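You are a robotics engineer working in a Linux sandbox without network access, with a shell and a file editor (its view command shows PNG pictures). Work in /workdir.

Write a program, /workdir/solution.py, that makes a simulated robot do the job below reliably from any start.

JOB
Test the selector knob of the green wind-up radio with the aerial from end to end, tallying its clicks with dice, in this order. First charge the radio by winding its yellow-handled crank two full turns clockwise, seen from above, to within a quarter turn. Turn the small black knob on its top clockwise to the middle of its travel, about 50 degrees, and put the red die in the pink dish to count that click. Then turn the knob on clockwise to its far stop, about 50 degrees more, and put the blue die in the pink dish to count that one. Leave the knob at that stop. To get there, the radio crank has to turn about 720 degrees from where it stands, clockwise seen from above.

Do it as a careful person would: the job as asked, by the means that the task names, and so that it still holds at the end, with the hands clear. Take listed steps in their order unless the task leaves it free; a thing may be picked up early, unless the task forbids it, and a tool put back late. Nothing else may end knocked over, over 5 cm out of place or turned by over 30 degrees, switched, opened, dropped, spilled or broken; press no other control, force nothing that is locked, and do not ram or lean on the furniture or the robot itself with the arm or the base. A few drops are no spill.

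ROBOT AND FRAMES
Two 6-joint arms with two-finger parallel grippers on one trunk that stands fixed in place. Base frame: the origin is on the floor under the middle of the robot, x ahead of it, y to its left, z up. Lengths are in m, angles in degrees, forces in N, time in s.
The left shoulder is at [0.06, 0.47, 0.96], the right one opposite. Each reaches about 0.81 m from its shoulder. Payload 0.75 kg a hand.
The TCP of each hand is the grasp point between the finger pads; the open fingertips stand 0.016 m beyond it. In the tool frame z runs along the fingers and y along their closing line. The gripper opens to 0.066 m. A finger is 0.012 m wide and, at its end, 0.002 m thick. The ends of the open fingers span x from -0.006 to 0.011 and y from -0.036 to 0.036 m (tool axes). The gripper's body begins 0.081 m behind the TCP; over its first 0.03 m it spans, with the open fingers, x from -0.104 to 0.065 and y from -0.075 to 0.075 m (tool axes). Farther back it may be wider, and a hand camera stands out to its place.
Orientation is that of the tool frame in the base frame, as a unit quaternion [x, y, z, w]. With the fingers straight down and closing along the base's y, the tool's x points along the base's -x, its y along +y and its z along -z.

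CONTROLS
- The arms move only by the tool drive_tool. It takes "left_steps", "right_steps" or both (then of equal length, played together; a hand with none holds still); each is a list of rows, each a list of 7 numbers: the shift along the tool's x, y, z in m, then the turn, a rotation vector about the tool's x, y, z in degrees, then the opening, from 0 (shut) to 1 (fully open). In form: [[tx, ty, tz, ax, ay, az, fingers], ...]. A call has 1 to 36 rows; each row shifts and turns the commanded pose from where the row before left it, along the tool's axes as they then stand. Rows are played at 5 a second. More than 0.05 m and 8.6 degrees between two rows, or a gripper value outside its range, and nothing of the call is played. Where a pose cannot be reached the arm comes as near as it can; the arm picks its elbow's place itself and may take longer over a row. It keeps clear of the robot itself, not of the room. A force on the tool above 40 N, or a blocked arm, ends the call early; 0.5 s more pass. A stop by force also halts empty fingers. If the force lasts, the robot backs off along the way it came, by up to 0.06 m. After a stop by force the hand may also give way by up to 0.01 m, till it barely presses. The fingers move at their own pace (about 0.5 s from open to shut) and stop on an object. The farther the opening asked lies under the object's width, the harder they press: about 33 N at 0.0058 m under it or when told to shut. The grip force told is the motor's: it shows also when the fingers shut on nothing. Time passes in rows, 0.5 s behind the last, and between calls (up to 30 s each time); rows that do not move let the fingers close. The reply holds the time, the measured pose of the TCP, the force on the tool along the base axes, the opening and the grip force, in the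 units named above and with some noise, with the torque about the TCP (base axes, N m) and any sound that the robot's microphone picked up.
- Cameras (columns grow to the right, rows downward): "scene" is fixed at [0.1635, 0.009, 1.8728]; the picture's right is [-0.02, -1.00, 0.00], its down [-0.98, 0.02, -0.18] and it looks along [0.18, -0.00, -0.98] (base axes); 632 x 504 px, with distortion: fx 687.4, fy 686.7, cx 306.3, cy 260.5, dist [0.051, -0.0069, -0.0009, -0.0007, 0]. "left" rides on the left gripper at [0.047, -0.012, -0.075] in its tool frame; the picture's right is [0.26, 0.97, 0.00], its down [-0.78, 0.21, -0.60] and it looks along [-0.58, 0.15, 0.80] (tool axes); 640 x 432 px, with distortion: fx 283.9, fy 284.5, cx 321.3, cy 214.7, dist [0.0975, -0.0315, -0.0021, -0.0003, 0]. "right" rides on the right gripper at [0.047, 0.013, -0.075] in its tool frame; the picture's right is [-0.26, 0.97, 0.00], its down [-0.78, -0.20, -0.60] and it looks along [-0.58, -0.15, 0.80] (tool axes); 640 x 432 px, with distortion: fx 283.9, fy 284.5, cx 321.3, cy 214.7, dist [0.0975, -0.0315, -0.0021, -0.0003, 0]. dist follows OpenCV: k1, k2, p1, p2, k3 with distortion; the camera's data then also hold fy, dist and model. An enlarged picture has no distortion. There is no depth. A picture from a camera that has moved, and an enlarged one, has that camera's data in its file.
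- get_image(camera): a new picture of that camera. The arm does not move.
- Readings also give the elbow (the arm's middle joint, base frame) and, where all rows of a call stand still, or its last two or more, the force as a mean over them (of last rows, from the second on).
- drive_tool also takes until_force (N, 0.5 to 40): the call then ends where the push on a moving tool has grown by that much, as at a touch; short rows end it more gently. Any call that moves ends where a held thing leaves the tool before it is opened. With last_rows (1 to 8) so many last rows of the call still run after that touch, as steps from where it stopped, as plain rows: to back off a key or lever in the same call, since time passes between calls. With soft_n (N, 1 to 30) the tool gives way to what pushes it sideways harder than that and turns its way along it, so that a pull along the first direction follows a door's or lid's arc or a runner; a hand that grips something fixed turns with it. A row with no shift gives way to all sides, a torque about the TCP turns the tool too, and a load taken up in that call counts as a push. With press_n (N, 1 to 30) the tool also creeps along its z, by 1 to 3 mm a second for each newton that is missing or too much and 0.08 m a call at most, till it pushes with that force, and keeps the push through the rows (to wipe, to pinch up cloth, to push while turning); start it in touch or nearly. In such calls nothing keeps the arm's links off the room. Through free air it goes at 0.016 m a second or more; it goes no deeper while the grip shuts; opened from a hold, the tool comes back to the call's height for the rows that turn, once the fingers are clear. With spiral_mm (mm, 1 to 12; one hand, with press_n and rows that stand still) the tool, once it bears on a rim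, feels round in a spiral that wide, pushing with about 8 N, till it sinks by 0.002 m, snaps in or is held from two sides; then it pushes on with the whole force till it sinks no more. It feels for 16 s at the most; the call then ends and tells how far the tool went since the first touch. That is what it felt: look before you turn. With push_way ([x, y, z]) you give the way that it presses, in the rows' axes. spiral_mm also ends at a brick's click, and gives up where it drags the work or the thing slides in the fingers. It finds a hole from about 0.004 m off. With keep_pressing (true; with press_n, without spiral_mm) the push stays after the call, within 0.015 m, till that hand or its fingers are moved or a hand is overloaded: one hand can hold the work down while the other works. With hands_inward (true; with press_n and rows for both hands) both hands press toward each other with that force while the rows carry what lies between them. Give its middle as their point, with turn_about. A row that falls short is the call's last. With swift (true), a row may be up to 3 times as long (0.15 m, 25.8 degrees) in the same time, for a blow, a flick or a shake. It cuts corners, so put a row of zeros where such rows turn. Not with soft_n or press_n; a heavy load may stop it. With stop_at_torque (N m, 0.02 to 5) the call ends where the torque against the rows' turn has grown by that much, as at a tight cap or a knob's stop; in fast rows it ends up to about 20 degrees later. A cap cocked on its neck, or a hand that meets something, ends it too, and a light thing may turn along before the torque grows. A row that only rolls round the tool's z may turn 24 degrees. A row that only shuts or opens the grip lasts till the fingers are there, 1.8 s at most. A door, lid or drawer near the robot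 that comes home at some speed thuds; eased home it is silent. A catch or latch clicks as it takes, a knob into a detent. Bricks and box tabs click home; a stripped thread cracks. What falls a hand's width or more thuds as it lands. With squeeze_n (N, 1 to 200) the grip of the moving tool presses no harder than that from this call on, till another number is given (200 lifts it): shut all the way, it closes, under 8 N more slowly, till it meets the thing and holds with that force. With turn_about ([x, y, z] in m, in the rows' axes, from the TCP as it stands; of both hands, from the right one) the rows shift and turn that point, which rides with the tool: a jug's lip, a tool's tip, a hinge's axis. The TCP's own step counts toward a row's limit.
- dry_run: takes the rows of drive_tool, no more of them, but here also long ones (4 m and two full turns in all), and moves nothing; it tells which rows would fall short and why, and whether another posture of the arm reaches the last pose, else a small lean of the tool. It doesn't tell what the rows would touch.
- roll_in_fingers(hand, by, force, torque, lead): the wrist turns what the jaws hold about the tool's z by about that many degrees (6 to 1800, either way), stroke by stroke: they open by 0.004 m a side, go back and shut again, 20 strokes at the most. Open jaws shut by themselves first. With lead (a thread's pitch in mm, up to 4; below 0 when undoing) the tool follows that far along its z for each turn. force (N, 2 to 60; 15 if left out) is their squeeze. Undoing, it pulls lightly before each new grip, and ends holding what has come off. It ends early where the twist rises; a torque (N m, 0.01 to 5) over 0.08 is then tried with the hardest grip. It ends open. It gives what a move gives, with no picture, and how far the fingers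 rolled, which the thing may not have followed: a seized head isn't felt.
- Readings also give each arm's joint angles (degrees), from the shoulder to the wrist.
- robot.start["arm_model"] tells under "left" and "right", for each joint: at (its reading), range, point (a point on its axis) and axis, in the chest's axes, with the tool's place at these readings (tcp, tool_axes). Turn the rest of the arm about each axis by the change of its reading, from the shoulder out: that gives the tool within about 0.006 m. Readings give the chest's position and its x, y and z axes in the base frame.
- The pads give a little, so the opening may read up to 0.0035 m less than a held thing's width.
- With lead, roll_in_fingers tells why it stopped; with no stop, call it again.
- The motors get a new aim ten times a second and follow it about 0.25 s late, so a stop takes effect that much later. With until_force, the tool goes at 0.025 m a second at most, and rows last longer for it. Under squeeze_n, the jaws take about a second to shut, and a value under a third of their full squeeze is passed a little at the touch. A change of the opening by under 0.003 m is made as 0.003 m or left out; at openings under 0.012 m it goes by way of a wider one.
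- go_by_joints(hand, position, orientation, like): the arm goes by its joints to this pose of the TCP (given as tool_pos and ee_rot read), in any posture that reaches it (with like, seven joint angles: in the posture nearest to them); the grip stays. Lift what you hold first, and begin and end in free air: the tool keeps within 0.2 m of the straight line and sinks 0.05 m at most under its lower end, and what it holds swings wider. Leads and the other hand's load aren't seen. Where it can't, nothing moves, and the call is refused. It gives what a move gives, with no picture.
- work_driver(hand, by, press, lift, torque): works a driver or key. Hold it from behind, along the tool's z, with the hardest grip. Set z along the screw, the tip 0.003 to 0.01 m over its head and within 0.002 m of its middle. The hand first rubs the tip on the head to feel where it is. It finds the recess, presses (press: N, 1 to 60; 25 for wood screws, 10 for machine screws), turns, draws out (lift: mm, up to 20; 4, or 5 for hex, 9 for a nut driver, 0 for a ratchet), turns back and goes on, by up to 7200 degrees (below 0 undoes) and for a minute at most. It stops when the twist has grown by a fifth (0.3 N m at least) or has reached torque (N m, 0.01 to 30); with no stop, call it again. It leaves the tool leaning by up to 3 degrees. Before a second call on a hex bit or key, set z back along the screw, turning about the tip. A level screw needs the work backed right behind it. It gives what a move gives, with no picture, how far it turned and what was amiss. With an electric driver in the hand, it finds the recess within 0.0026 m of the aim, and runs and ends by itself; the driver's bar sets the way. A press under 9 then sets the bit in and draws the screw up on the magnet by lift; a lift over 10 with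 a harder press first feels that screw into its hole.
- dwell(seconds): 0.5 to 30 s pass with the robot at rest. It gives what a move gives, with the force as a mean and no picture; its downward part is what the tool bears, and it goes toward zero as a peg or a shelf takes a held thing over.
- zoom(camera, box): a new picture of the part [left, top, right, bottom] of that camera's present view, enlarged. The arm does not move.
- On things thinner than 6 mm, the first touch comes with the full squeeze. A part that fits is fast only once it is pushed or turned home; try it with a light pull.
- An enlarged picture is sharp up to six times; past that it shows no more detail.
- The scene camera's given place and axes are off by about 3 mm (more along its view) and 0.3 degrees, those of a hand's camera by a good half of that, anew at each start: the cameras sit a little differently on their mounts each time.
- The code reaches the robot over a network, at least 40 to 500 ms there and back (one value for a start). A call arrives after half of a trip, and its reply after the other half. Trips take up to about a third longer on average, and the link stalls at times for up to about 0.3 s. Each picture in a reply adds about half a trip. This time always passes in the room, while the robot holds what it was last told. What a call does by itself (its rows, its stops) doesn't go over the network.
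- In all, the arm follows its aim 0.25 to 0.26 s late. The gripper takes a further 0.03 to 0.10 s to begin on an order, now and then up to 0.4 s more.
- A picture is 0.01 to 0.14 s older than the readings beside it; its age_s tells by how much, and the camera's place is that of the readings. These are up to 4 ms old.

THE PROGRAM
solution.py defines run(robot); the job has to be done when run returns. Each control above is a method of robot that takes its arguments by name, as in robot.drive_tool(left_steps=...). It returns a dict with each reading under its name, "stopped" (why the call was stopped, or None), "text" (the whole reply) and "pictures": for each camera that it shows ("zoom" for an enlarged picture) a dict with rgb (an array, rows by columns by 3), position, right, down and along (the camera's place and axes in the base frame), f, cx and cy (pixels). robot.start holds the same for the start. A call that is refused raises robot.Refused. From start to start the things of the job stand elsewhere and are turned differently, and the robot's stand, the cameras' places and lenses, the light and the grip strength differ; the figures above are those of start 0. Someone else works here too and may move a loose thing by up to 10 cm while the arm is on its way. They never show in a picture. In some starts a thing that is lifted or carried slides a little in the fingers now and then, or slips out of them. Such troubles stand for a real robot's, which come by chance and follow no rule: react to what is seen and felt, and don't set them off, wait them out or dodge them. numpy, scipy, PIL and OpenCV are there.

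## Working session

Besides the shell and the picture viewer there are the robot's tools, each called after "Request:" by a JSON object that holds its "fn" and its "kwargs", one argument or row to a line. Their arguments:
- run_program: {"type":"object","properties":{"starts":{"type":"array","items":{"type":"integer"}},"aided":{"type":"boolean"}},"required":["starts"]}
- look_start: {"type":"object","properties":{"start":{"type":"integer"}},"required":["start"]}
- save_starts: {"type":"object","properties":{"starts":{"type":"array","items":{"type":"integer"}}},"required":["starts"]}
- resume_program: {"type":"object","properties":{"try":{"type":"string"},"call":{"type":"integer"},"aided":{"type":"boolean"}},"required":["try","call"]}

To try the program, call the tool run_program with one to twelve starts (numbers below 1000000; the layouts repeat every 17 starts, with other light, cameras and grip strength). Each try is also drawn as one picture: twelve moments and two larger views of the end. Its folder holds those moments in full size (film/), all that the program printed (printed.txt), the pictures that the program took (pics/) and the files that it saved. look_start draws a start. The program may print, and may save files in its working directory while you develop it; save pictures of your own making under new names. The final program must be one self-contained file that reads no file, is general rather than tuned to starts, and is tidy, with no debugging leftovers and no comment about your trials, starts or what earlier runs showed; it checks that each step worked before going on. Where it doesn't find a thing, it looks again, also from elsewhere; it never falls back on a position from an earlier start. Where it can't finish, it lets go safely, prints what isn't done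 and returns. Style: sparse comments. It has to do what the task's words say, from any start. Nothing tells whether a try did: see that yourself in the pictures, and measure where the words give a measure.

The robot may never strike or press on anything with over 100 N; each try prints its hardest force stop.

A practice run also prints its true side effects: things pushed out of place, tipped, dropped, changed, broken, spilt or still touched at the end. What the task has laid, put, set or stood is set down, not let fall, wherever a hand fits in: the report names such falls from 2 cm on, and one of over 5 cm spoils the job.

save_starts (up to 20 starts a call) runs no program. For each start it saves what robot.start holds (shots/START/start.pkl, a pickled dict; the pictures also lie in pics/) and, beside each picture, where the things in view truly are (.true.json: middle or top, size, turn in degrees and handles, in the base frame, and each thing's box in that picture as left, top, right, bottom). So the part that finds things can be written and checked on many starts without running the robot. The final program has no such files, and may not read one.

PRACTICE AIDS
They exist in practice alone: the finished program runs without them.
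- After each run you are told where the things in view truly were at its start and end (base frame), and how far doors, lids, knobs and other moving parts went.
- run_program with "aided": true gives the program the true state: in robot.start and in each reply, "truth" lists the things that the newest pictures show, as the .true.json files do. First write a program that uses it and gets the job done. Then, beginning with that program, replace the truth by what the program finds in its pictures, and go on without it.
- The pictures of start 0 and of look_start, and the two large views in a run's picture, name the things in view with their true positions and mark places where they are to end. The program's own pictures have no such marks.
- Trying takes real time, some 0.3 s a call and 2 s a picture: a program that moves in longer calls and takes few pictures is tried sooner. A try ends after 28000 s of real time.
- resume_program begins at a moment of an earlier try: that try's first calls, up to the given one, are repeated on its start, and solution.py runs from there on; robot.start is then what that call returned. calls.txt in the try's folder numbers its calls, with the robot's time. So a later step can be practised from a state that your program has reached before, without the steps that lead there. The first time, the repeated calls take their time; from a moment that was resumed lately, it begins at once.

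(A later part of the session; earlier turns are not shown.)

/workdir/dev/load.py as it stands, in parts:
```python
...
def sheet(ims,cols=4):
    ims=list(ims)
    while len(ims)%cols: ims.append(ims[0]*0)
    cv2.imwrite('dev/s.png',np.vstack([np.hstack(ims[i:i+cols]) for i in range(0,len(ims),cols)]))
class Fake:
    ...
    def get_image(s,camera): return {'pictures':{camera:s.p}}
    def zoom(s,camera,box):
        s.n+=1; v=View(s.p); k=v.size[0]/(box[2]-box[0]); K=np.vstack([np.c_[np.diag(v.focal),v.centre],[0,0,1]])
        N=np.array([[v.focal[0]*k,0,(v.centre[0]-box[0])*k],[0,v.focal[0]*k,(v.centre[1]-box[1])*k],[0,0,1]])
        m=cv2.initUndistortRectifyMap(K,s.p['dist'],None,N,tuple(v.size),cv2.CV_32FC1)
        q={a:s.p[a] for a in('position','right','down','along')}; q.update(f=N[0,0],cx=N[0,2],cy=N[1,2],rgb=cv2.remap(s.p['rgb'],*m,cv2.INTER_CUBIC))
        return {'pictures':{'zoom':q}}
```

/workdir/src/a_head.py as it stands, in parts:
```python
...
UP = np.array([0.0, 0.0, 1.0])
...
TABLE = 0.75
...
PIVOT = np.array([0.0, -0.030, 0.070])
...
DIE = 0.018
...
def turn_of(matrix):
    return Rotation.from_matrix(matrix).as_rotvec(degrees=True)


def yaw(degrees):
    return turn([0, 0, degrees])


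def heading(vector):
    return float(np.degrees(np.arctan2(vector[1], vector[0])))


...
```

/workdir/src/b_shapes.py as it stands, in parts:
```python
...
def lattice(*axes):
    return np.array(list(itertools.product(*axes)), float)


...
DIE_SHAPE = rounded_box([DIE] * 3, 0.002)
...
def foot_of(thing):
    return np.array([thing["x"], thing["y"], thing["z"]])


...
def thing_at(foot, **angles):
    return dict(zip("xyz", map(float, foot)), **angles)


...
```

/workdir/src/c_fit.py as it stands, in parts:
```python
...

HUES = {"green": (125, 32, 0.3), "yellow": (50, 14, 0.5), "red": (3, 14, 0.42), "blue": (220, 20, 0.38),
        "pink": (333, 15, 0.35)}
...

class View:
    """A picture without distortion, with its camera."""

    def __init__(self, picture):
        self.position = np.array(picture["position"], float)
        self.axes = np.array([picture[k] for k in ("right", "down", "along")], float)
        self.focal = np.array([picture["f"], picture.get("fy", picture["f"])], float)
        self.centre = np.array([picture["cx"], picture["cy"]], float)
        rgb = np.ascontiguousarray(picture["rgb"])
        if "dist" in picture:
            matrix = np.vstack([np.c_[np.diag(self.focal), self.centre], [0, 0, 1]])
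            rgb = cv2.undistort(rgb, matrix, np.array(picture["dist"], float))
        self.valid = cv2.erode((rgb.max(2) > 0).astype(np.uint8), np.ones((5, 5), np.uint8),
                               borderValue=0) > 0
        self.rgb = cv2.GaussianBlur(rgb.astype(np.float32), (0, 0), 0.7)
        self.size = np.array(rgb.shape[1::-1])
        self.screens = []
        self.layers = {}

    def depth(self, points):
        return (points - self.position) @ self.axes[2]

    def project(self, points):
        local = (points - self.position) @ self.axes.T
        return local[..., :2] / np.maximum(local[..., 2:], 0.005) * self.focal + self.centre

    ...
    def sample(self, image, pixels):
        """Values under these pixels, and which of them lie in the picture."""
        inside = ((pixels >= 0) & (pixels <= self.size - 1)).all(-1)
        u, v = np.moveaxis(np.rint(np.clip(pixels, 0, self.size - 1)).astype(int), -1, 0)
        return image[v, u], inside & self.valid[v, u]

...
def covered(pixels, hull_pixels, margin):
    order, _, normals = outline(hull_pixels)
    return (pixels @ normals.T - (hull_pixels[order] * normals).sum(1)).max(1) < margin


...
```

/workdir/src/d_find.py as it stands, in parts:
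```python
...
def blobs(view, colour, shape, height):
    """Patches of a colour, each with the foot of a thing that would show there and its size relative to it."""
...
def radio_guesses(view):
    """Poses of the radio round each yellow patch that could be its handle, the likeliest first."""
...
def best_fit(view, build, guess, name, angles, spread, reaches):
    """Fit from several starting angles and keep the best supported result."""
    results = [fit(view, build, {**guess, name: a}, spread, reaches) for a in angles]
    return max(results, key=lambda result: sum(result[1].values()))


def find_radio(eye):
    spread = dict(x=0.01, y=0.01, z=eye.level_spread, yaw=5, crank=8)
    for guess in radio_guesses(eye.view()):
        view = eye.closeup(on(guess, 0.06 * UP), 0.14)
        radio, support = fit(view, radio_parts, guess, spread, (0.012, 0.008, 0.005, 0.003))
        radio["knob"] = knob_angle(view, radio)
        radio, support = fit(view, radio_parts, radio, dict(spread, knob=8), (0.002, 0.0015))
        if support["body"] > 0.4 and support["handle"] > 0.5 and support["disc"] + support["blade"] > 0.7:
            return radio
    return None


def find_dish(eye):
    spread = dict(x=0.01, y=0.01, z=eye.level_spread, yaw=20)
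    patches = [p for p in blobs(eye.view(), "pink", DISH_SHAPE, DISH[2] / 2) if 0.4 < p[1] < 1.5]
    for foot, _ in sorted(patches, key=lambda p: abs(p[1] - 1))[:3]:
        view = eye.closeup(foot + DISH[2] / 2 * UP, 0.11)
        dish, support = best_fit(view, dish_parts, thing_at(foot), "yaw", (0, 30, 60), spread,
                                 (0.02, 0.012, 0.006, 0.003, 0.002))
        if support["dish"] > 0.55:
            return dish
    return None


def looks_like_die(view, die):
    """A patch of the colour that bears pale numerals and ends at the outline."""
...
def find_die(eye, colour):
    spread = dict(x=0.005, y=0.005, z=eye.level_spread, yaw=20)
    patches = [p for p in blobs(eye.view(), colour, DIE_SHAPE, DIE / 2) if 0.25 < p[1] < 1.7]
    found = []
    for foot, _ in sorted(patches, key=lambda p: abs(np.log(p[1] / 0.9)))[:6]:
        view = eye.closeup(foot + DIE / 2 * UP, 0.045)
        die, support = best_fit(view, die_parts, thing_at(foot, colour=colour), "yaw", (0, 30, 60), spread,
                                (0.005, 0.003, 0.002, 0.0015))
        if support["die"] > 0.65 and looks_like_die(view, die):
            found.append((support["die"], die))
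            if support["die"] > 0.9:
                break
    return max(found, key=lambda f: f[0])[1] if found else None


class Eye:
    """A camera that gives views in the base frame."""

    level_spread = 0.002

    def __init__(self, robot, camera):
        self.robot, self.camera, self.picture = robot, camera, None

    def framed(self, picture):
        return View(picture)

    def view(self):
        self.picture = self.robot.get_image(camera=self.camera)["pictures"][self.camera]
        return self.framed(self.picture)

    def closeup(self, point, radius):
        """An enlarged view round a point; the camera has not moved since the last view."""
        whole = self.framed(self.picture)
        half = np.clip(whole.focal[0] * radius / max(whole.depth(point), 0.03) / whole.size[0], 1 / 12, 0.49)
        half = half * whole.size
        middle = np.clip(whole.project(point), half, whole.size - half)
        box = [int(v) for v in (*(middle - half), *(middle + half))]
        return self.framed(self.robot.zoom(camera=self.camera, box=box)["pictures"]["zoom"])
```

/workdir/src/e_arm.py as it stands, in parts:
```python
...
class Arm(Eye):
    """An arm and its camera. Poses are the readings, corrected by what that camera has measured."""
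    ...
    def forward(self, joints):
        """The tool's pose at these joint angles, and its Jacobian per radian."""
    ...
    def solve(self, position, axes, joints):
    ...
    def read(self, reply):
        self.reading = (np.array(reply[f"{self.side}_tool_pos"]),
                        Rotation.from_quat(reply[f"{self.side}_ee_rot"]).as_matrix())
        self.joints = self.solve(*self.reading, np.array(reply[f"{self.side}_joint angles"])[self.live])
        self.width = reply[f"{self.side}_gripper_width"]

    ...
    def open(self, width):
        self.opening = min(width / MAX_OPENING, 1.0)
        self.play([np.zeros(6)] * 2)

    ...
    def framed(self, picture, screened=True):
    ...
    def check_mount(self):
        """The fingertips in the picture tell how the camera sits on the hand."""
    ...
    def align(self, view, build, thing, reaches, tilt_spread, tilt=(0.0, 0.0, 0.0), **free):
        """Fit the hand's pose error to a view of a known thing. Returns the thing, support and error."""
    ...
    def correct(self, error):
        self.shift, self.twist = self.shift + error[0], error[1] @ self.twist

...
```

```bash
cd /workdir && for r in runs/011*; do echo $r; cat $r/notes.txt | grep -v sight | sed 's/{x:.*//' | cut -c1-200; done
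```

```text
runs/011_start0
#1 TRUE pivot,yaw,crank,knob [550.0 -130.0 -0.0 0.0 0.0]
#10 first [2.9 3.0 2.8 2.9 2.9 2.8 1.4 1.0 1.6] <[0.6 3.6 0.8] [-4.2 3.3 4.2]>
#18 before [-0.5 -0.2 0.2] [-18.9 16.2 5.5]
#19 pressed 8 [-0.8 -0.6 -0.2] dq [-0.0 0.3 -0.7 -0.7 0.8 -0.4] lead [-0.0 1.3 0.2 -0.1 0.6 0.9] [-14.3 12.3 14.1]
#20 pressed 15 [-1.1 -0.6 -0.1] dq [-0.0 0.3 -0.7 -0.6 0.9 -0.7] lead [-0.0 2.7 0.9 -0.6 1.2 1.2] [4.8 -4.3 19.5]
#21 pressed 21 [-2.0 -0.4 -0.3] dq [-0.1 0.3 -0.7 -0.3 1.3 -1.2] lead [0.0 3.8 1.6 -1.2 1.4 1.7] [11.3 -9.8 28.1]
#22 pressed [-2.9 -0.6 -0.0]
#26 first [2.3 2.3 1.5 2.3 2.4 2.3 1.5 2.4 1.6] <[-2.2 -5.2 0.9] [1.3 -1.9 -2.3]>
#32 spin [0.9 -0.9 -0.1] lead [0.2 -2.1 0.0 0.0 -0.4 1.0] 14.5 [19.1 8.3 -1.3] 0.32 [-1.4]
#33 spin [1.7 -1.1 -0.1] lead [0.3 -2.2 0.1 -0.1 -0.3 0.6] 14.9 [21.8 11.5 -1.1] 0.12 [-1.4]
#34 spin [3.7 -1.3 0.2] lead [0.3 -2.3 0.3 0.1 -0.2 0.2] 14.9 [9.2 4.5 -2.8] 0.07 [-1.4]
#38 TRUE pivot,yaw,crank,knob [550.0 -130.0 -0.0 4.6 0.0]
#38 rigid [7.7 -3.6 -2.3] lead [0.8 -2.8 0.6 -0.3 0.2 0.9] 14.5 [27.7 11.9 -2.6] 0.15 [4.6]
#39 TRUE pivot,yaw,crank,knob [550.0 -130.0 -0.0 21.3 0.0]
#39 rigid [9.5 -8.6 -2.0] lead [1.3 -2.6 0.4 0.2 0.1 0.7] 14.5 [22.3 7.1 -2.7] 0.11 [21.3]
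#40 TRUE pivot,yaw,crank,knob [548.0 -130.0 -0.8 33.3 0.0]
#40 rigid [7.9 -12.3 -0.8] lead [1.4 -0.6 -0.6 0.2 -0.4 0.8] 14.5 [-15.9 -20.7 0.0] 0.22 [33.3]
#44 yoke [2.6 -0.5 0.3] lead [0.3 -2.9 0.4 -0.3 -0.2 0.2] 21.5 [13.7 8.5 -4.8] -0.1 [33.3]
#45 yoke [4.8 -4.7 0.5] lead [0.7 -2.8 0.2 0.2 -0.1 0.4] 21.8 [22.1 10.8 -4.0] 0.02 [33.4]
#46 yoke [7.9 -9.7 0.5] lead [1.3 -2.7 0.1 0.3 0.0 0.6] 22.1 [23.0 7.9 -4.1] -0.06 [33.4]
#47 yoke [10.8 -14.9 0.7] lead [1.8 -2.6 -0.3 0.7 0.3 0.3] 22.4 [25.3 6.1 -4.0] -0.02 [33.5]
#48 yoke [13.9 -19.5 0.8] lead [2.3 -0.3 -0.9 0.7 0.2 0.4] 22.8 [-13.2 -20.8 0.9] -0.01 [33.6]
#49 TRUE pivot,yaw,crank,knob [540.0 -125.0 -4.8 35.6 0.0]
#49 yoke [10.9 -17.0 -1.0] lead [1.9 -0.3 -0.4 0.9 0.1 0.1] 22.8 [7.1 -7.2 4.3] -0.04 [35.6]
#50 TRUE pivot,yaw,crank,knob [537.0 -123.0 -6.3 36.8 0.0]
#50 yoke [12.7 -15.4 0.5] lead [1.9 -0.5 -0.7 0.6 -0.4 0.6] 22.8 [-5.0 -15.0 1.5] -0.02 [36.8]
#51 TRUE pivot,yaw,crank,knob [532.0 -121.0 -9.0 38.0 0.0]
#51 yoke [11.5 -14.3 1.4] lead [1.8 -2.7 0.2 0.3 -0.3 0.8] 22.4 [19.0 4.2 -3.6] -0.01 [38.0]
#54 TRUE pivot,yaw,crank,knob [530.0 -120.0 -9.7 38.7 0.0]
runs/011_start13
#1 TRUE pivot,yaw,crank,knob [500.0 -130.0 -0.0 0.0 0.0]
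#12 first [2.7 2.7 2.7 2.7 2.7 2.7 2.7 2.8 2.7] <[2.3 9.3 1.7] [-2.5 4.6 1.7]>
#17 before [-0.9 -1.0 1.0] [3.1 -2.7 4.9]
#18 pressed 8 [-2.4 -0.7 -0.7] dq [0.0 -0.0 0.4 1.1 -0.1 -2.1] lead [0.1 0.9 0.9 -0.5 0.5 1.5] [3.4 -2.1 11.0]
#19 pressed 15 [-5.5 -1.1 -1.0] dq [0.2 -0.2 0.8 1.9 0.1 -3.2] lead [-0.0 2.3 1.3 -1.6 0.8 2.6] [10.7 -6.8 18.5]
#20 pressed 21 [-6.3 -0.8 -1.2] dq [0.2 -0.3 0.7 0.7 0.5 -1.9] lead [-0.1 3.5 2.0 -0.6 0.9 1.4] [-2.9 3.4 27.9]
#21 pressed [-6.6 -1.1 -0.3]
#25 first [3.1 1.3 3.0 1.2 1.1 2.1 3.0 3.0 3.0] <[-7.3 -2.0 -6.2] [-3.5 -1.8 2.8]>
#31 spin [0.0 -0.3 -2.7] lead [-0.0 -2.4 0.3 0.3 -0.4 0.4] 14.4 [11.8 5.2 -4.4] 0.29 [-0.3]
#32 spin [0.0 -0.9 -3.5] lead [0.2 -2.4 0.0 -0.4 -0.2 1.4] 14.8 [13.2 6.7 -2.9] 0.24 [-0.3]
#33 spin [-0.1 -1.6 -4.9] lead [0.1 -2.5 -0.1 -0.1 -0.0 0.4] 15 [14.5 7.7 -5.6] 0.1 [-0.2]
#36 TRUE pivot,yaw,crank,knob [500.0 -130.0 -0.0 -1.9 0.0]
#37 TRUE pivot,yaw,crank,knob [500.0 -130.0 -0.0 3.8 0.0]
#37 rigid [7.1 -5.4 -1.7] lead [0.9 -2.6 0.6 -0.2 -0.0 0.8] 14.6 [22.3 7.1 -4.3] 0.2 [3.8]
#38 TRUE pivot,yaw,crank,knob [500.0 -130.0 -0.0 18.6 0.0]
#38 rigid [6.9 -10.3 -3.8] lead [1.2 -2.4 -0.0 0.6 0.0 0.5] 14.4 [13.1 0.2 -5.5] 0.02 [18.6]
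#39 TRUE pivot,yaw,crank,knob [498.0 -129.0 -0.7 30.8 0.0]
#39 rigid [3.1 -13.0 -5.2] lead [1.3 -0.5 -1.2 0.1 -0.0 0.8] 14.6 [-12.0 -18.8 0.7] 0.2 [30.8]
#43 yoke [1.3 -0.7 0.0] lead [0.2 -2.6 -0.0 -0.2 0.0 0.3] 21.8 [10.1 5.9 -6.3] -0.03 [31.0]
#44 yoke [3.9 -5.8 0.1] lead [0.7 -2.5 -0.2 0.4 0.3 0.0] 22.4 [15.2 5.0 -7.0] -0.04 [31.0]
#45 yoke [6.8 -10.6 0.0] lead [1.3 -0.4 -0.3 0.2 -0.1 0.3] 22.8 [-4.7 -12.5 0.7] -0.06 [31.1]
#46 yoke [10.4 -14.6 -0.1] lead [1.8 -0.4 -0.2 0.6 -0.6 -0.0] 23.2 [-7.9 -19.1 2.6] -0.1 [31.1]
#47 TRUE pivot,yaw,crank,knob [494.0 -127.0 -2.8 32.2 0.0]
#47 yoke [10.4 -15.2 -1.1] lead [1.9 -0.4 -0.2 0.5 -0.2 0.4] 23.2 [4.4 -10.2 3.4] -0.04 [32.2]
#48 TRUE pivot,yaw,crank,knob [489.0 -124.0 -5.6 33.6 0.0]
#48 yoke [8.4 -13.5 -1.7] lead [1.5 -0.4 -0.4 0.9 -0.6 -0.2] 23.2 [-3.2 -13.9 3.2] 0 [33.6]
#49 TRUE pivot,yaw,crank,knob [486.0 -122.0 -6.9 34.6 0.0]
#49 yoke [9.3 -14.1 -1.7] lead [1.7 -0.4 -0.6 0.5 -0.2 0.3] 23.2 [-2.9 -12.9 3.2] -0.04 [34.6]
#50 TRUE pivot,yaw,crank,knob [481.0 -119.0 -9.7 36.0 0.0]
#50 yoke [8.6 -11.6 -1.3] lead [1.5 -0.4 -0.6 0.5 0.0 0.4] 22.8 [-1.2 -12.6 2.2] 0 [36.0]
#53 TRUE pivot,yaw,crank,knob [480.0 -119.0 -9.7 38.1 0.0]
```

```bash
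cd /workdir && cat > dev/err.py <<'E'
exec(open('dev/load.py').read())
class R: pass
def sights(run,side):
    L=pickle.load(open(f'runs/{run}/log.pkl','rb')); r=R(); r.start=L[0][2]; a=Arm(r,side); out=[]; T={}
    for i,(n,k,rep) in enumerate(L[1:],1):
        for t in rep.get('truth',[]): T[t['name']]=t
        if f'{side}_tool_pos' in rep: a.read(rep)
        if n=='get_image' and k['camera']==side:
            c,d=T['radio crank'],T['wind-up radio mode dial']; y=heading(np.array(d['pivot'])-c['pivot'])-98.33
            radio=thing_at(np.array(c['pivot'])-yaw(y)@PIVOT,yaw=y,crank=-90-c['now'],knob=52-d['now'])
            a.picture=rep['pictures'][side]; a.check_mount()
            for reaches in ((0.02,0.012,0.007,0.004,0.002),(0.004,0.002,0.0015)):
                _,s,e=a.align(a.framed(a.picture),radio_parts,radio,reaches,4); a.correct(e)
            out.append((a.joints.copy(),np.r_[a.shift,np.radians(turn_of(a.twist))],a.forward(a.joints),s,i))
    return a,out
for run in sys.argv[1:]:
    a,out=sights(run,'right')
    for q,e,(p,ax,J),s,i in out:
        print(run,i,q.round(0),(e[:3]*1000).round(1),np.degrees(e[3:]).round(1),'dq',np.degrees(np.linalg.solve(J,e)).round(1),round(s['body'],2),round(s['handle'],2))
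    W=np.r_[1000,1000,1000,57,57,57]
    for nm,M in [('fixed',lambda J:np.eye(6)),('joints',lambda J:J),('joints+shift',lambda J:np.c_[J,np.eye(6)[:,:3]])]:
        A=np.vstack([M(o[2][2])*W[:,None] for o in out[1:]]); b=np.concatenate([o[1]*W for o in out[1:]])
        x=np.linalg.lstsq(A,b,rcond=None)[0]; print(nm,(A@x-b).reshape(-1,6).std(0).round(1),np.degrees(x[:6]).round(1),(x[6:]*1000).round(1))
E
python3 dev/err.py 009_start13 007_start13
```

```text
009_start13 27 [ 28.  22.  86.  15.  58. -47.] [-3.7 -1.2 -1.5] [-3.1 -2.2  1.7] dq [ 1.5 -0.8  1.  -4.1 -0.9  0.9] 0.79 0.92
009_start13 29 [ 28.  29.  85.  20.  51. -47.] [-4.   0.9 -4.2] [-3.3 -2.3  2. ] dq [ 1.6 -0.4  1.  -4.5 -1.4  1.1] 0.9 0.95
009_start13 31 [ 28.  32.  83.  20.  50. -48.] [-4.2  1.2 -4.1] [-3.3 -2.3  2.1] dq [ 1.7 -0.4  0.9 -4.6 -1.4  1.2] 0.87 0.9
009_start13 33 [ 28.  33.  83.  21.  51. -48.] [-4.3  1.2 -4.6] [-3.3 -2.2  2.1] dq [ 1.6 -0.4  0.9 -4.5 -1.4  1.1] 0.89 1.0
009_start13 40 [ 39.  30.  87. -10.  48.  42.] [-0.6  5.6 -0.5] [-3.5 -3.1  3. ] dq [ 2.1  0.5 -0.2 -5.8 -0.2  1.9] 0.6 0.97
009_start13 42 [ 29.  30.  89.  22.  48. -47.] [-3.2  1.6 -4.1] [-3.3 -1.9  2.9] dq [ 1.6  0.1 -0.1 -4.5 -0.3  0.7] 0.64 0.85
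009_start13 49 [ 42.  31.  84. -11.  50.  44.] [-1.7  5.4 -0.5] [-3.3 -3.2  2.3] dq [ 2.2  0.4 -0.1 -5.8 -0.1  2.5] 0.83 1.0
009_start13 51 [ 31.  36.  77.  25.  61. -74.] [-3.1 -1.  -6.2] [-3.9 -2.1  2.1] dq [ 1.6  0.1 -0.  -5.  -0.4  1.4] 0.88 0.8
009_start13 59 [39. 34. 80.  3. 46.  3.] [-2.7  3.5 -2.7] [-3.1 -2.9  2.8] dq [ 1.7  0.1  0.3 -5.  -0.7  1. ] 0.87 0.97
009_start13 61 [ 31.  45.  61.  25.  75. -92.] [-0.9 -2.1 -7.2] [-3.5 -1.9  2.1] dq [ 1.2  0.5 -0.6 -4.2  0.1  0.3] 0.9 0.82
fixed [1.3 2.5 2.1 0.2 0.5 0.4] [-0.2  0.1 -0.2 -3.4 -2.4  2.4] []
joints [0.9 0.9 0.8 0.4 0.2 0.3] [ 1.5 -0.1  0.5 -4.2 -1.   0.6] []
joints+shift [0.9 0.8 0.7 0.3 0.4 0.3] [-0.1  1.2 -0.5 -3.9 -0.9 -1.2] [-11.1  10.1   6.6]
007_start13 11 [ 21.  17. 101.  39.  45. -73.] [-5.6  1.3 -5. ] [-3.6 -1.2  2.5] dq [ 1.5 -0.2  0.  -4.8 -0.3  1.3] 0.72 0.85
007_start13 13 [ 23.  24.  99.  46.  38. -76.] [-6.7  3.4 -6.7] [-3.4 -1.6  2.8] dq [ 1.6 -0.   0.3 -4.4 -1.   0.7] 0.98 0.88
007_start13 32 [45. 27. 85.  1. 39.  6.] [-5.8  3.7 -3.3] [-2.6 -4.   3.2] dq [ 1.9 -0.4  1.7 -5.6 -2.2  1. ] 0.9 0.0
007_start13 34 [45. 35. 79.  2. 39.  5.] [-5.5  3.6 -3.6] [-2.7 -3.9  3.2] dq [ 1.8 -0.3  1.6 -5.5 -2.2  0.9] 0.4 0.0
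007_start13 37 [45. 39. 77.  3. 38.  4.] [-5.5  3.5 -4.3] [-2.  -4.7  3.2] dq [ 1.8 -0.7  2.8 -5.4 -4.1  0.7] 0.1 0.0
007_start13 52 [ 55.  52.  45. -22.  79.  82.] [-2.   6.7  1.2] [-2.9 -4.2  2.3] dq [ 2.1  0.6 -0.1 -5.2 -0.3  0.7] 0.8 0.8
fixed [1.6 1.3 2.6 0.5 1.1 0.4] [-0.3  0.2 -0.2 -2.7 -3.7  2.9] []
joints [0.7 1.1 0.9 0.4 0.7 0.2] [ 1.4 -0.   0.7 -3.5 -1.1 -0.8] []
joints+shift [0.6 1.2 1.  0.4 0.7 0.2] [ 1.5  0.1  0.2 -3.7 -0.9 -0.6] [-1.3 -1.2 -1.3]
```

```bash
cd /workdir && cat > dev/q.py <<'E'
exec(open('dev/load.py').read())
L=pickle.load(open('runs/006_start13/log.pkl','rb'))
print([k for k in [l for l in L if l[0]=='get_image'][0][2].keys()][:8],[k for k in [l for l in L if l[0]=='zoom'][0][2].keys()][:8])
sc=[i for i,l in enumerate(L) if l[0]=='get_image' and l[1]['camera']=='scene'][-1]
v=View(L[sc][2]['pictures']['scene'])
P=sorted([p for p in blobs(v,'blue',DIE_SHAPE,DIE/2) if .25<p[1]<1.7],key=lambda p:abs(np.log(p[1]/.9)))
for (foot,s),l in zip(P,[l for l in L[sc+1:sc+7] if l[0]=='zoom']):
    z=View(l[2]['pictures']['zoom'])
    die,sup=best_fit(z,die_parts,thing_at(foot,colour='blue'),'yaw',(0,30,60),dict(x=.005,y=.005,z=.002,yaw=20),(0.005,0.003,0.002,0.0015))
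    print(foot,round(s,2),sup,looks_like_die(z,die),foot_of(die))
print(len(P))
ims=[]
for st in (0,2,3,5,6,8,10,12):
    v=View(pickle.load(open(f'shots/{st}/start.pkl','rb'))['pictures']['scene'])
    g=lattice(np.arange(.8,.2,-.003),np.arange(.45,-.45,-.003),(TABLE+.02,)); c,ok=v.sample(v.rgb,v.project(g))
    ch=c/(c.sum(1,keepdims=True)+15); front=ok&(g[:,0]<.45)&(np.abs(g[:,1])<.3); m=np.linalg.norm(ch-np.median(ch[front],0),axis=1)>.1
    im=c[:,::-1].astype(np.uint8).reshape(-1,300,3); mk=im.copy(); mk[(m&ok).reshape(-1,300)]=(255,0,255); ims+= [im,mk]
sheet(ims,4)
E
python3 dev/q.py
```

```text
['stopped', 'text', 'taken', 'truth', 'pictures'] ['stopped', 'text', '2.83 times; it has an f, cx and cy of its own', 'truth', 'pictures']
[0.6552 0.1201 0.75  ] 1.28 {'die': np.float64(0.2833333333333333)} False [0.6508 0.1252 0.7503]
1
```

View /workdir/dev/s.png

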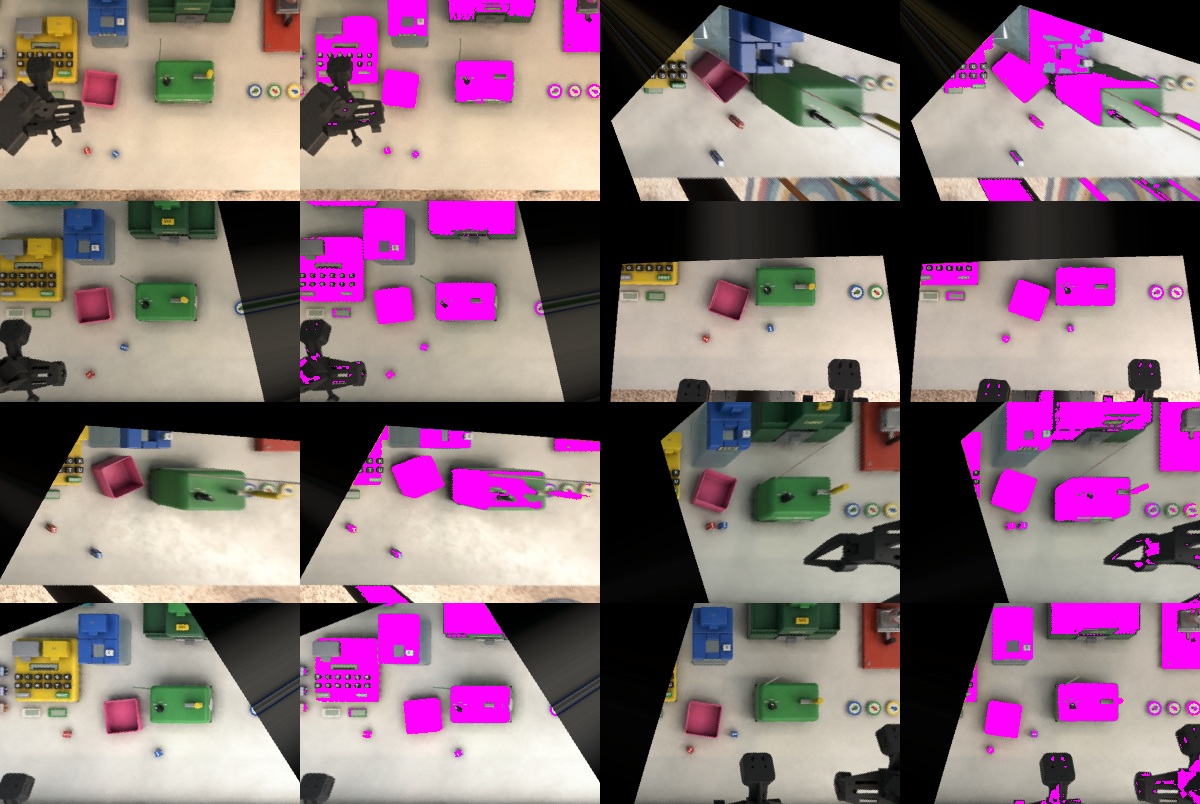

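```bash
cd /workdir && cat > dev/q.py <<'E'
exec(open('dev/load.py').read())
for st in range(17):
    d=pickle.load(open(f'shots/{st}/start.pkl','rb')); T=json.load(open(f'shots/{st}/pics/000_scene.true.json'))['things']
    v=View(d['pictures']['scene']); D=[t for t in T if t['name']=='number die']; out=f'{st:2d}'
    for col,t in zip(('red','blue'),D):
        out+=' | '+col; keep=HUES[col]
        for w,s in ((keep[1],keep[2]),(keep[1]+5,.3),(keep[1]+5,.22)):
            HUES[col]=(keep[0],w,s); B=list(blobs(v,col,DIE_SHAPE,DIE/2))
            m=[b[1] for b in B if np.linalg.norm(b[0][:2]-t['centre'][:2])<.025]
            out+=f' {max(m,default=0):.2f}({sum(.2<b[1]<2 for b in B)})'
        HUES[col]=keep
    c=v.sample(v.rgb,v.project(lattice(np.arange(.25,.4,.01),np.arange(-.2,.2,.01),(.75,))))[0]; print(out,np.median(c,0).round())
E
python3 dev/q.py
```

```text
 0 | red 0.84(1) 1.20(3) 1.20(3) | blue 0.11(3) 0.54(3) 0.64(3) [235. 212. 183.]
 1 | red 0.65(1) 0.86(3) 1.06(3) | blue 0.15(0) 0.60(1) 0.69(1) [179. 174. 158.]
 2 | red 0.53(2) 0.77(4) 0.90(6) | blue 0.06(2) 0.15(2) 0.40(2) [208. 200. 189.]
 3 | red 0.76(1) 1.00(4) 1.22(4) | blue 0.53(4) 0.66(4) 0.76(4) [187. 178. 160.]
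 4 | red 0.71(1) 0.86(3) 1.10(4) | blue 0.18(1) 0.60(3) 0.74(3) [219. 212. 193.]
 5 | red 0.81(2) 0.99(6) 1.21(5) | blue 0.65(1) 0.73(1) 0.84(1) [209. 196. 183.]
 6 | red 0.61(1) 0.91(2) 1.03(2) | blue 0.15(0) 0.38(1) 0.51(1) [229. 218. 200.]
 7 | red 0.72(2) 0.91(4) 1.08(3) | blue 0.68(4) 0.78(4) 0.89(6) [171. 167. 163.]
 8 | red 0.75(1) 0.94(1) 1.14(1) | blue 0.54(2) 0.63(4) 0.75(3) [172. 173. 162.]
 9 | red 0.87(5) 1.11(4) 1.17(4) | blue 0.20(4) 0.67(5) 0.75(5) [216. 195. 174.]
10 | red 0.67(2) 0.88(5) 1.05(5) | blue 0.59(4) 0.72(4) 0.77(5) [236. 231. 222.]
11 | red 0.78(2) 1.01(6) 1.12(6) | blue 0.66(2) 0.71(2) 0.80(2) [182. 174. 155.]
12 | red 0.81(1) 1.06(4) 1.30(5) | blue 0.58(2) 0.69(3) 0.78(3) [188. 181. 169.]
13 | red 0.77(1) 0.99(5) 1.15(5) | blue 0.22(2) 0.61(2) 0.69(2) [236. 220. 200.]
14 | red 0.83(1) 1.12(5) 1.42(5) | blue 0.18(2) 0.69(2) 0.79(3) [243. 228. 211.]
15 | red 0.74(1) 0.97(2) 1.19(2) | blue 0.58(2) 0.67(2) 0.77(2) [202. 195. 181.]
16 | red 0.59(2) 0.74(2) 0.89(2) | blue 0.71(2) 0.84(3) 0.95(6) [197. 197. 193.]
```

```bash
cd /workdir && python3 - <<'E'
s=open('src/c_fit.py').read()
s=s.replace('''"red": (3, 14, 0.42), "blue": (220, 20, 0.38),''','''"red": (3, 14, 0.38), "blue": (220, 24, 0.27),''')
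s=s.replace('''class View:
    """A picture without distortion, with its camera."""

    def __init__(self, picture):''','''def white_balance(rgb):
    """Gains that give the picture's pale parts, mostly the table, one standard tint."""
    pixels = rgb[::4, ::4].reshape(-1, 3)
    top = pixels.max(1)
    pale = pixels[(top > 100) & (top < 250) & (pixels.min(1) > 0.7 * top)]
    if len(pale) < 500:
        return np.ones(3, np.float32)
    gains = np.float32([1, 0.97, 0.92]) / np.median(pale, axis=0)
    return gains / gains[1]


class View:
    """A picture without distortion or colour cast, with its camera."""

    def __init__(self, picture, gains=None):''')
s=s.replace('''        self.rgb = cv2.GaussianBlur(rgb.astype(np.float32), (0, 0), 0.7)
''','''        rgb = cv2.GaussianBlur(rgb.astype(np.float32), (0, 0), 0.7)
        self.gains = white_balance(rgb) if gains is None else gains
        self.rgb = rgb * self.gains
''')
open('src/c_fit.py','w').write(s)

s=open('src/d_find.py').read()
s=s.replace('radio_guesses(eye.view())','radio_guesses(eye.whole)').replace('blobs(eye.view(),','blobs(eye.whole,')
s=s.replace('if 0.25 < p[1] < 1.7]','if 0.2 < p[1] < 1.9]')
s=s[:s.index('class Eye')]+'''FINDERS = {"radio": find_radio, "dish": find_dish,
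           "red": lambda eye: find_die(eye, "red"), "blue": lambda eye: find_die(eye, "blue")}


def find_clutter(view, known):
    """Points over those parts of the table where other coloured things show."""
    places = lattice(np.arange(0.2, 0.8, 0.012), np.arange(-0.45, 0.45, 0.012), (TABLE + 0.025,))
    pixels = view.project(places)
    colours, seen = view.sample(view.rgb, pixels)
    tints = colours / (colours.sum(1, keepdims=True) + 15)
    taken = seen & (np.linalg.norm(tints - np.median(tints[seen], axis=0), axis=1) > 0.1)
    for points in known:
        taken &= ~covered(pixels, view.project(points), 6)
    return np.vstack([places[taken], places[taken] + 0.022 * UP])


class Eye:
    """A camera that gives views in the base frame."""

    level_spread = 0.002

    def __init__(self, robot, camera):
        self.robot, self.camera, self.whole = robot, camera, None

    def framed(self, picture, gains=None):
        return View(picture, gains)

    def view(self):
        self.whole = self.framed(self.robot.get_image(camera=self.camera)["pictures"][self.camera])
        return self.whole

    def closeup(self, point, radius):
        """An enlarged view round a point; the camera has not moved since the last view."""
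        whole = self.whole
        half = np.clip(whole.focal[0] * radius / max(whole.depth(point), 0.03) / whole.size[0], 1 / 12, 0.49)
        half = half * whole.size
        middle = np.clip(whole.project(point), half, whole.size - half)
        box = [int(v) for v in (*(middle - half), *(middle + half))]
        return self.framed(self.robot.zoom(camera=self.camera, box=box)["pictures"]["zoom"], whole.gains)
'''
open('src/d_find.py','w').write(s)
E
python3 dev/q.py | cut -c1-110; python3 - <<'E'
import pickle
L=pickle.load(open('/workdir/runs/011_start13/log.pkl','rb'))
print([l for l in L if l[0]=='get_image'][1][2]['text'][:300]); print({k:v for k,v in [l for l in L if l[0]=='get_image'][1][2]['pictures']['left'].items() if k!='rgb'})
E
```

```text
 0 | red 0.74(1) 0.84(4) 1.03(3) | blue 0.76(4) 0.75(4) 0.82(5) [216. 212. 202.]
 1 | red 0.69(1) 0.80(4) 0.96(4) | blue 0.68(1) 0.63(1) 0.71(1) [177. 174. 166.]
 2 | red 0.67(1) 0.77(5) 0.91(6) | blue 0.20(5) 0.13(2) 0.40(1) [206. 200. 186.]
 3 | red 0.74(1) 0.85(3) 1.03(1) | blue 0.78(4) 0.76(4) 0.81(4) [182. 178. 170.]
 4 | red 0.73(2) 0.84(5) 1.00(3) | blue 0.70(3) 0.61(3) 0.77(3) [219. 212. 200.]
 5 | red 0.83(2) 0.93(3) 1.09(6) | blue 0.83(1) 0.80(1) 0.87(1) [202. 196. 186.]
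 6 | red 0.57(1) 0.76(1) 0.89(1) | blue 0.59(1) 0.56(1) 0.71(1) [216. 218. 213.]
 7 | red 0.82(2) 0.96(3) 1.15(5) | blue 0.78(4) 0.75(4) 0.85(5) [174. 167. 158.]
 8 | red 0.81(2) 0.91(1) 1.09(1) | blue 0.71(4) 0.66(3) 0.77(4) [174. 173. 168.]
 9 | red 0.84(3) 0.91(6) 1.11(4) | blue 0.78(5) 0.76(5) 0.84(5) [204. 195. 186.]
10 | red 0.75(2) 0.88(5) 1.07(6) | blue 0.74(4) 0.69(4) 0.77(5) [237. 231. 222.]
11 | red 0.78(1) 0.95(3) 1.07(2) | blue 0.80(2) 0.76(2) 0.84(3) [182. 174. 164.]
12 | red 0.81(1) 0.97(3) 1.15(4) | blue 0.78(3) 0.74(3) 0.82(4) [183. 181. 175.]
13 | red 0.76(1) 0.87(5) 1.04(4) | blue 0.71(2) 0.66(2) 0.79(2) [227. 220. 209.]
14 | red 0.83(1) 0.94(2) 1.15(3) | blue 0.81(4) 0.75(3) 0.91(4) [232. 228. 220.]
15 | red 0.78(1) 0.91(4) 1.08(2) | blue 0.73(2) 0.72(2) 0.82(2) [200. 195. 186.]
16 | red 0.64(1) 0.76(2) 0.90(2) | blue 0.89(3) 0.83(3) 0.95(4) [197. 197. 190.]
taken
{'position': array([0.394 , 0.0909, 0.9844]), 'right': array([ 0.7907,  0.594 , -0.1483]), 'down': array([ 0.3113, -0.1816,  0.9328]), 'along': array([ 0.5271, -0.7838, -0.3285]), 'f': 283.9, 'cx': 321.3, 'cy': 214.7, 'fy': 284.5, 'dist': array([ 0.0975, -0.0315, -0.0021, -0.0003,  0.    ]), 'model': 'radial', 'age_s': 0.029}
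```

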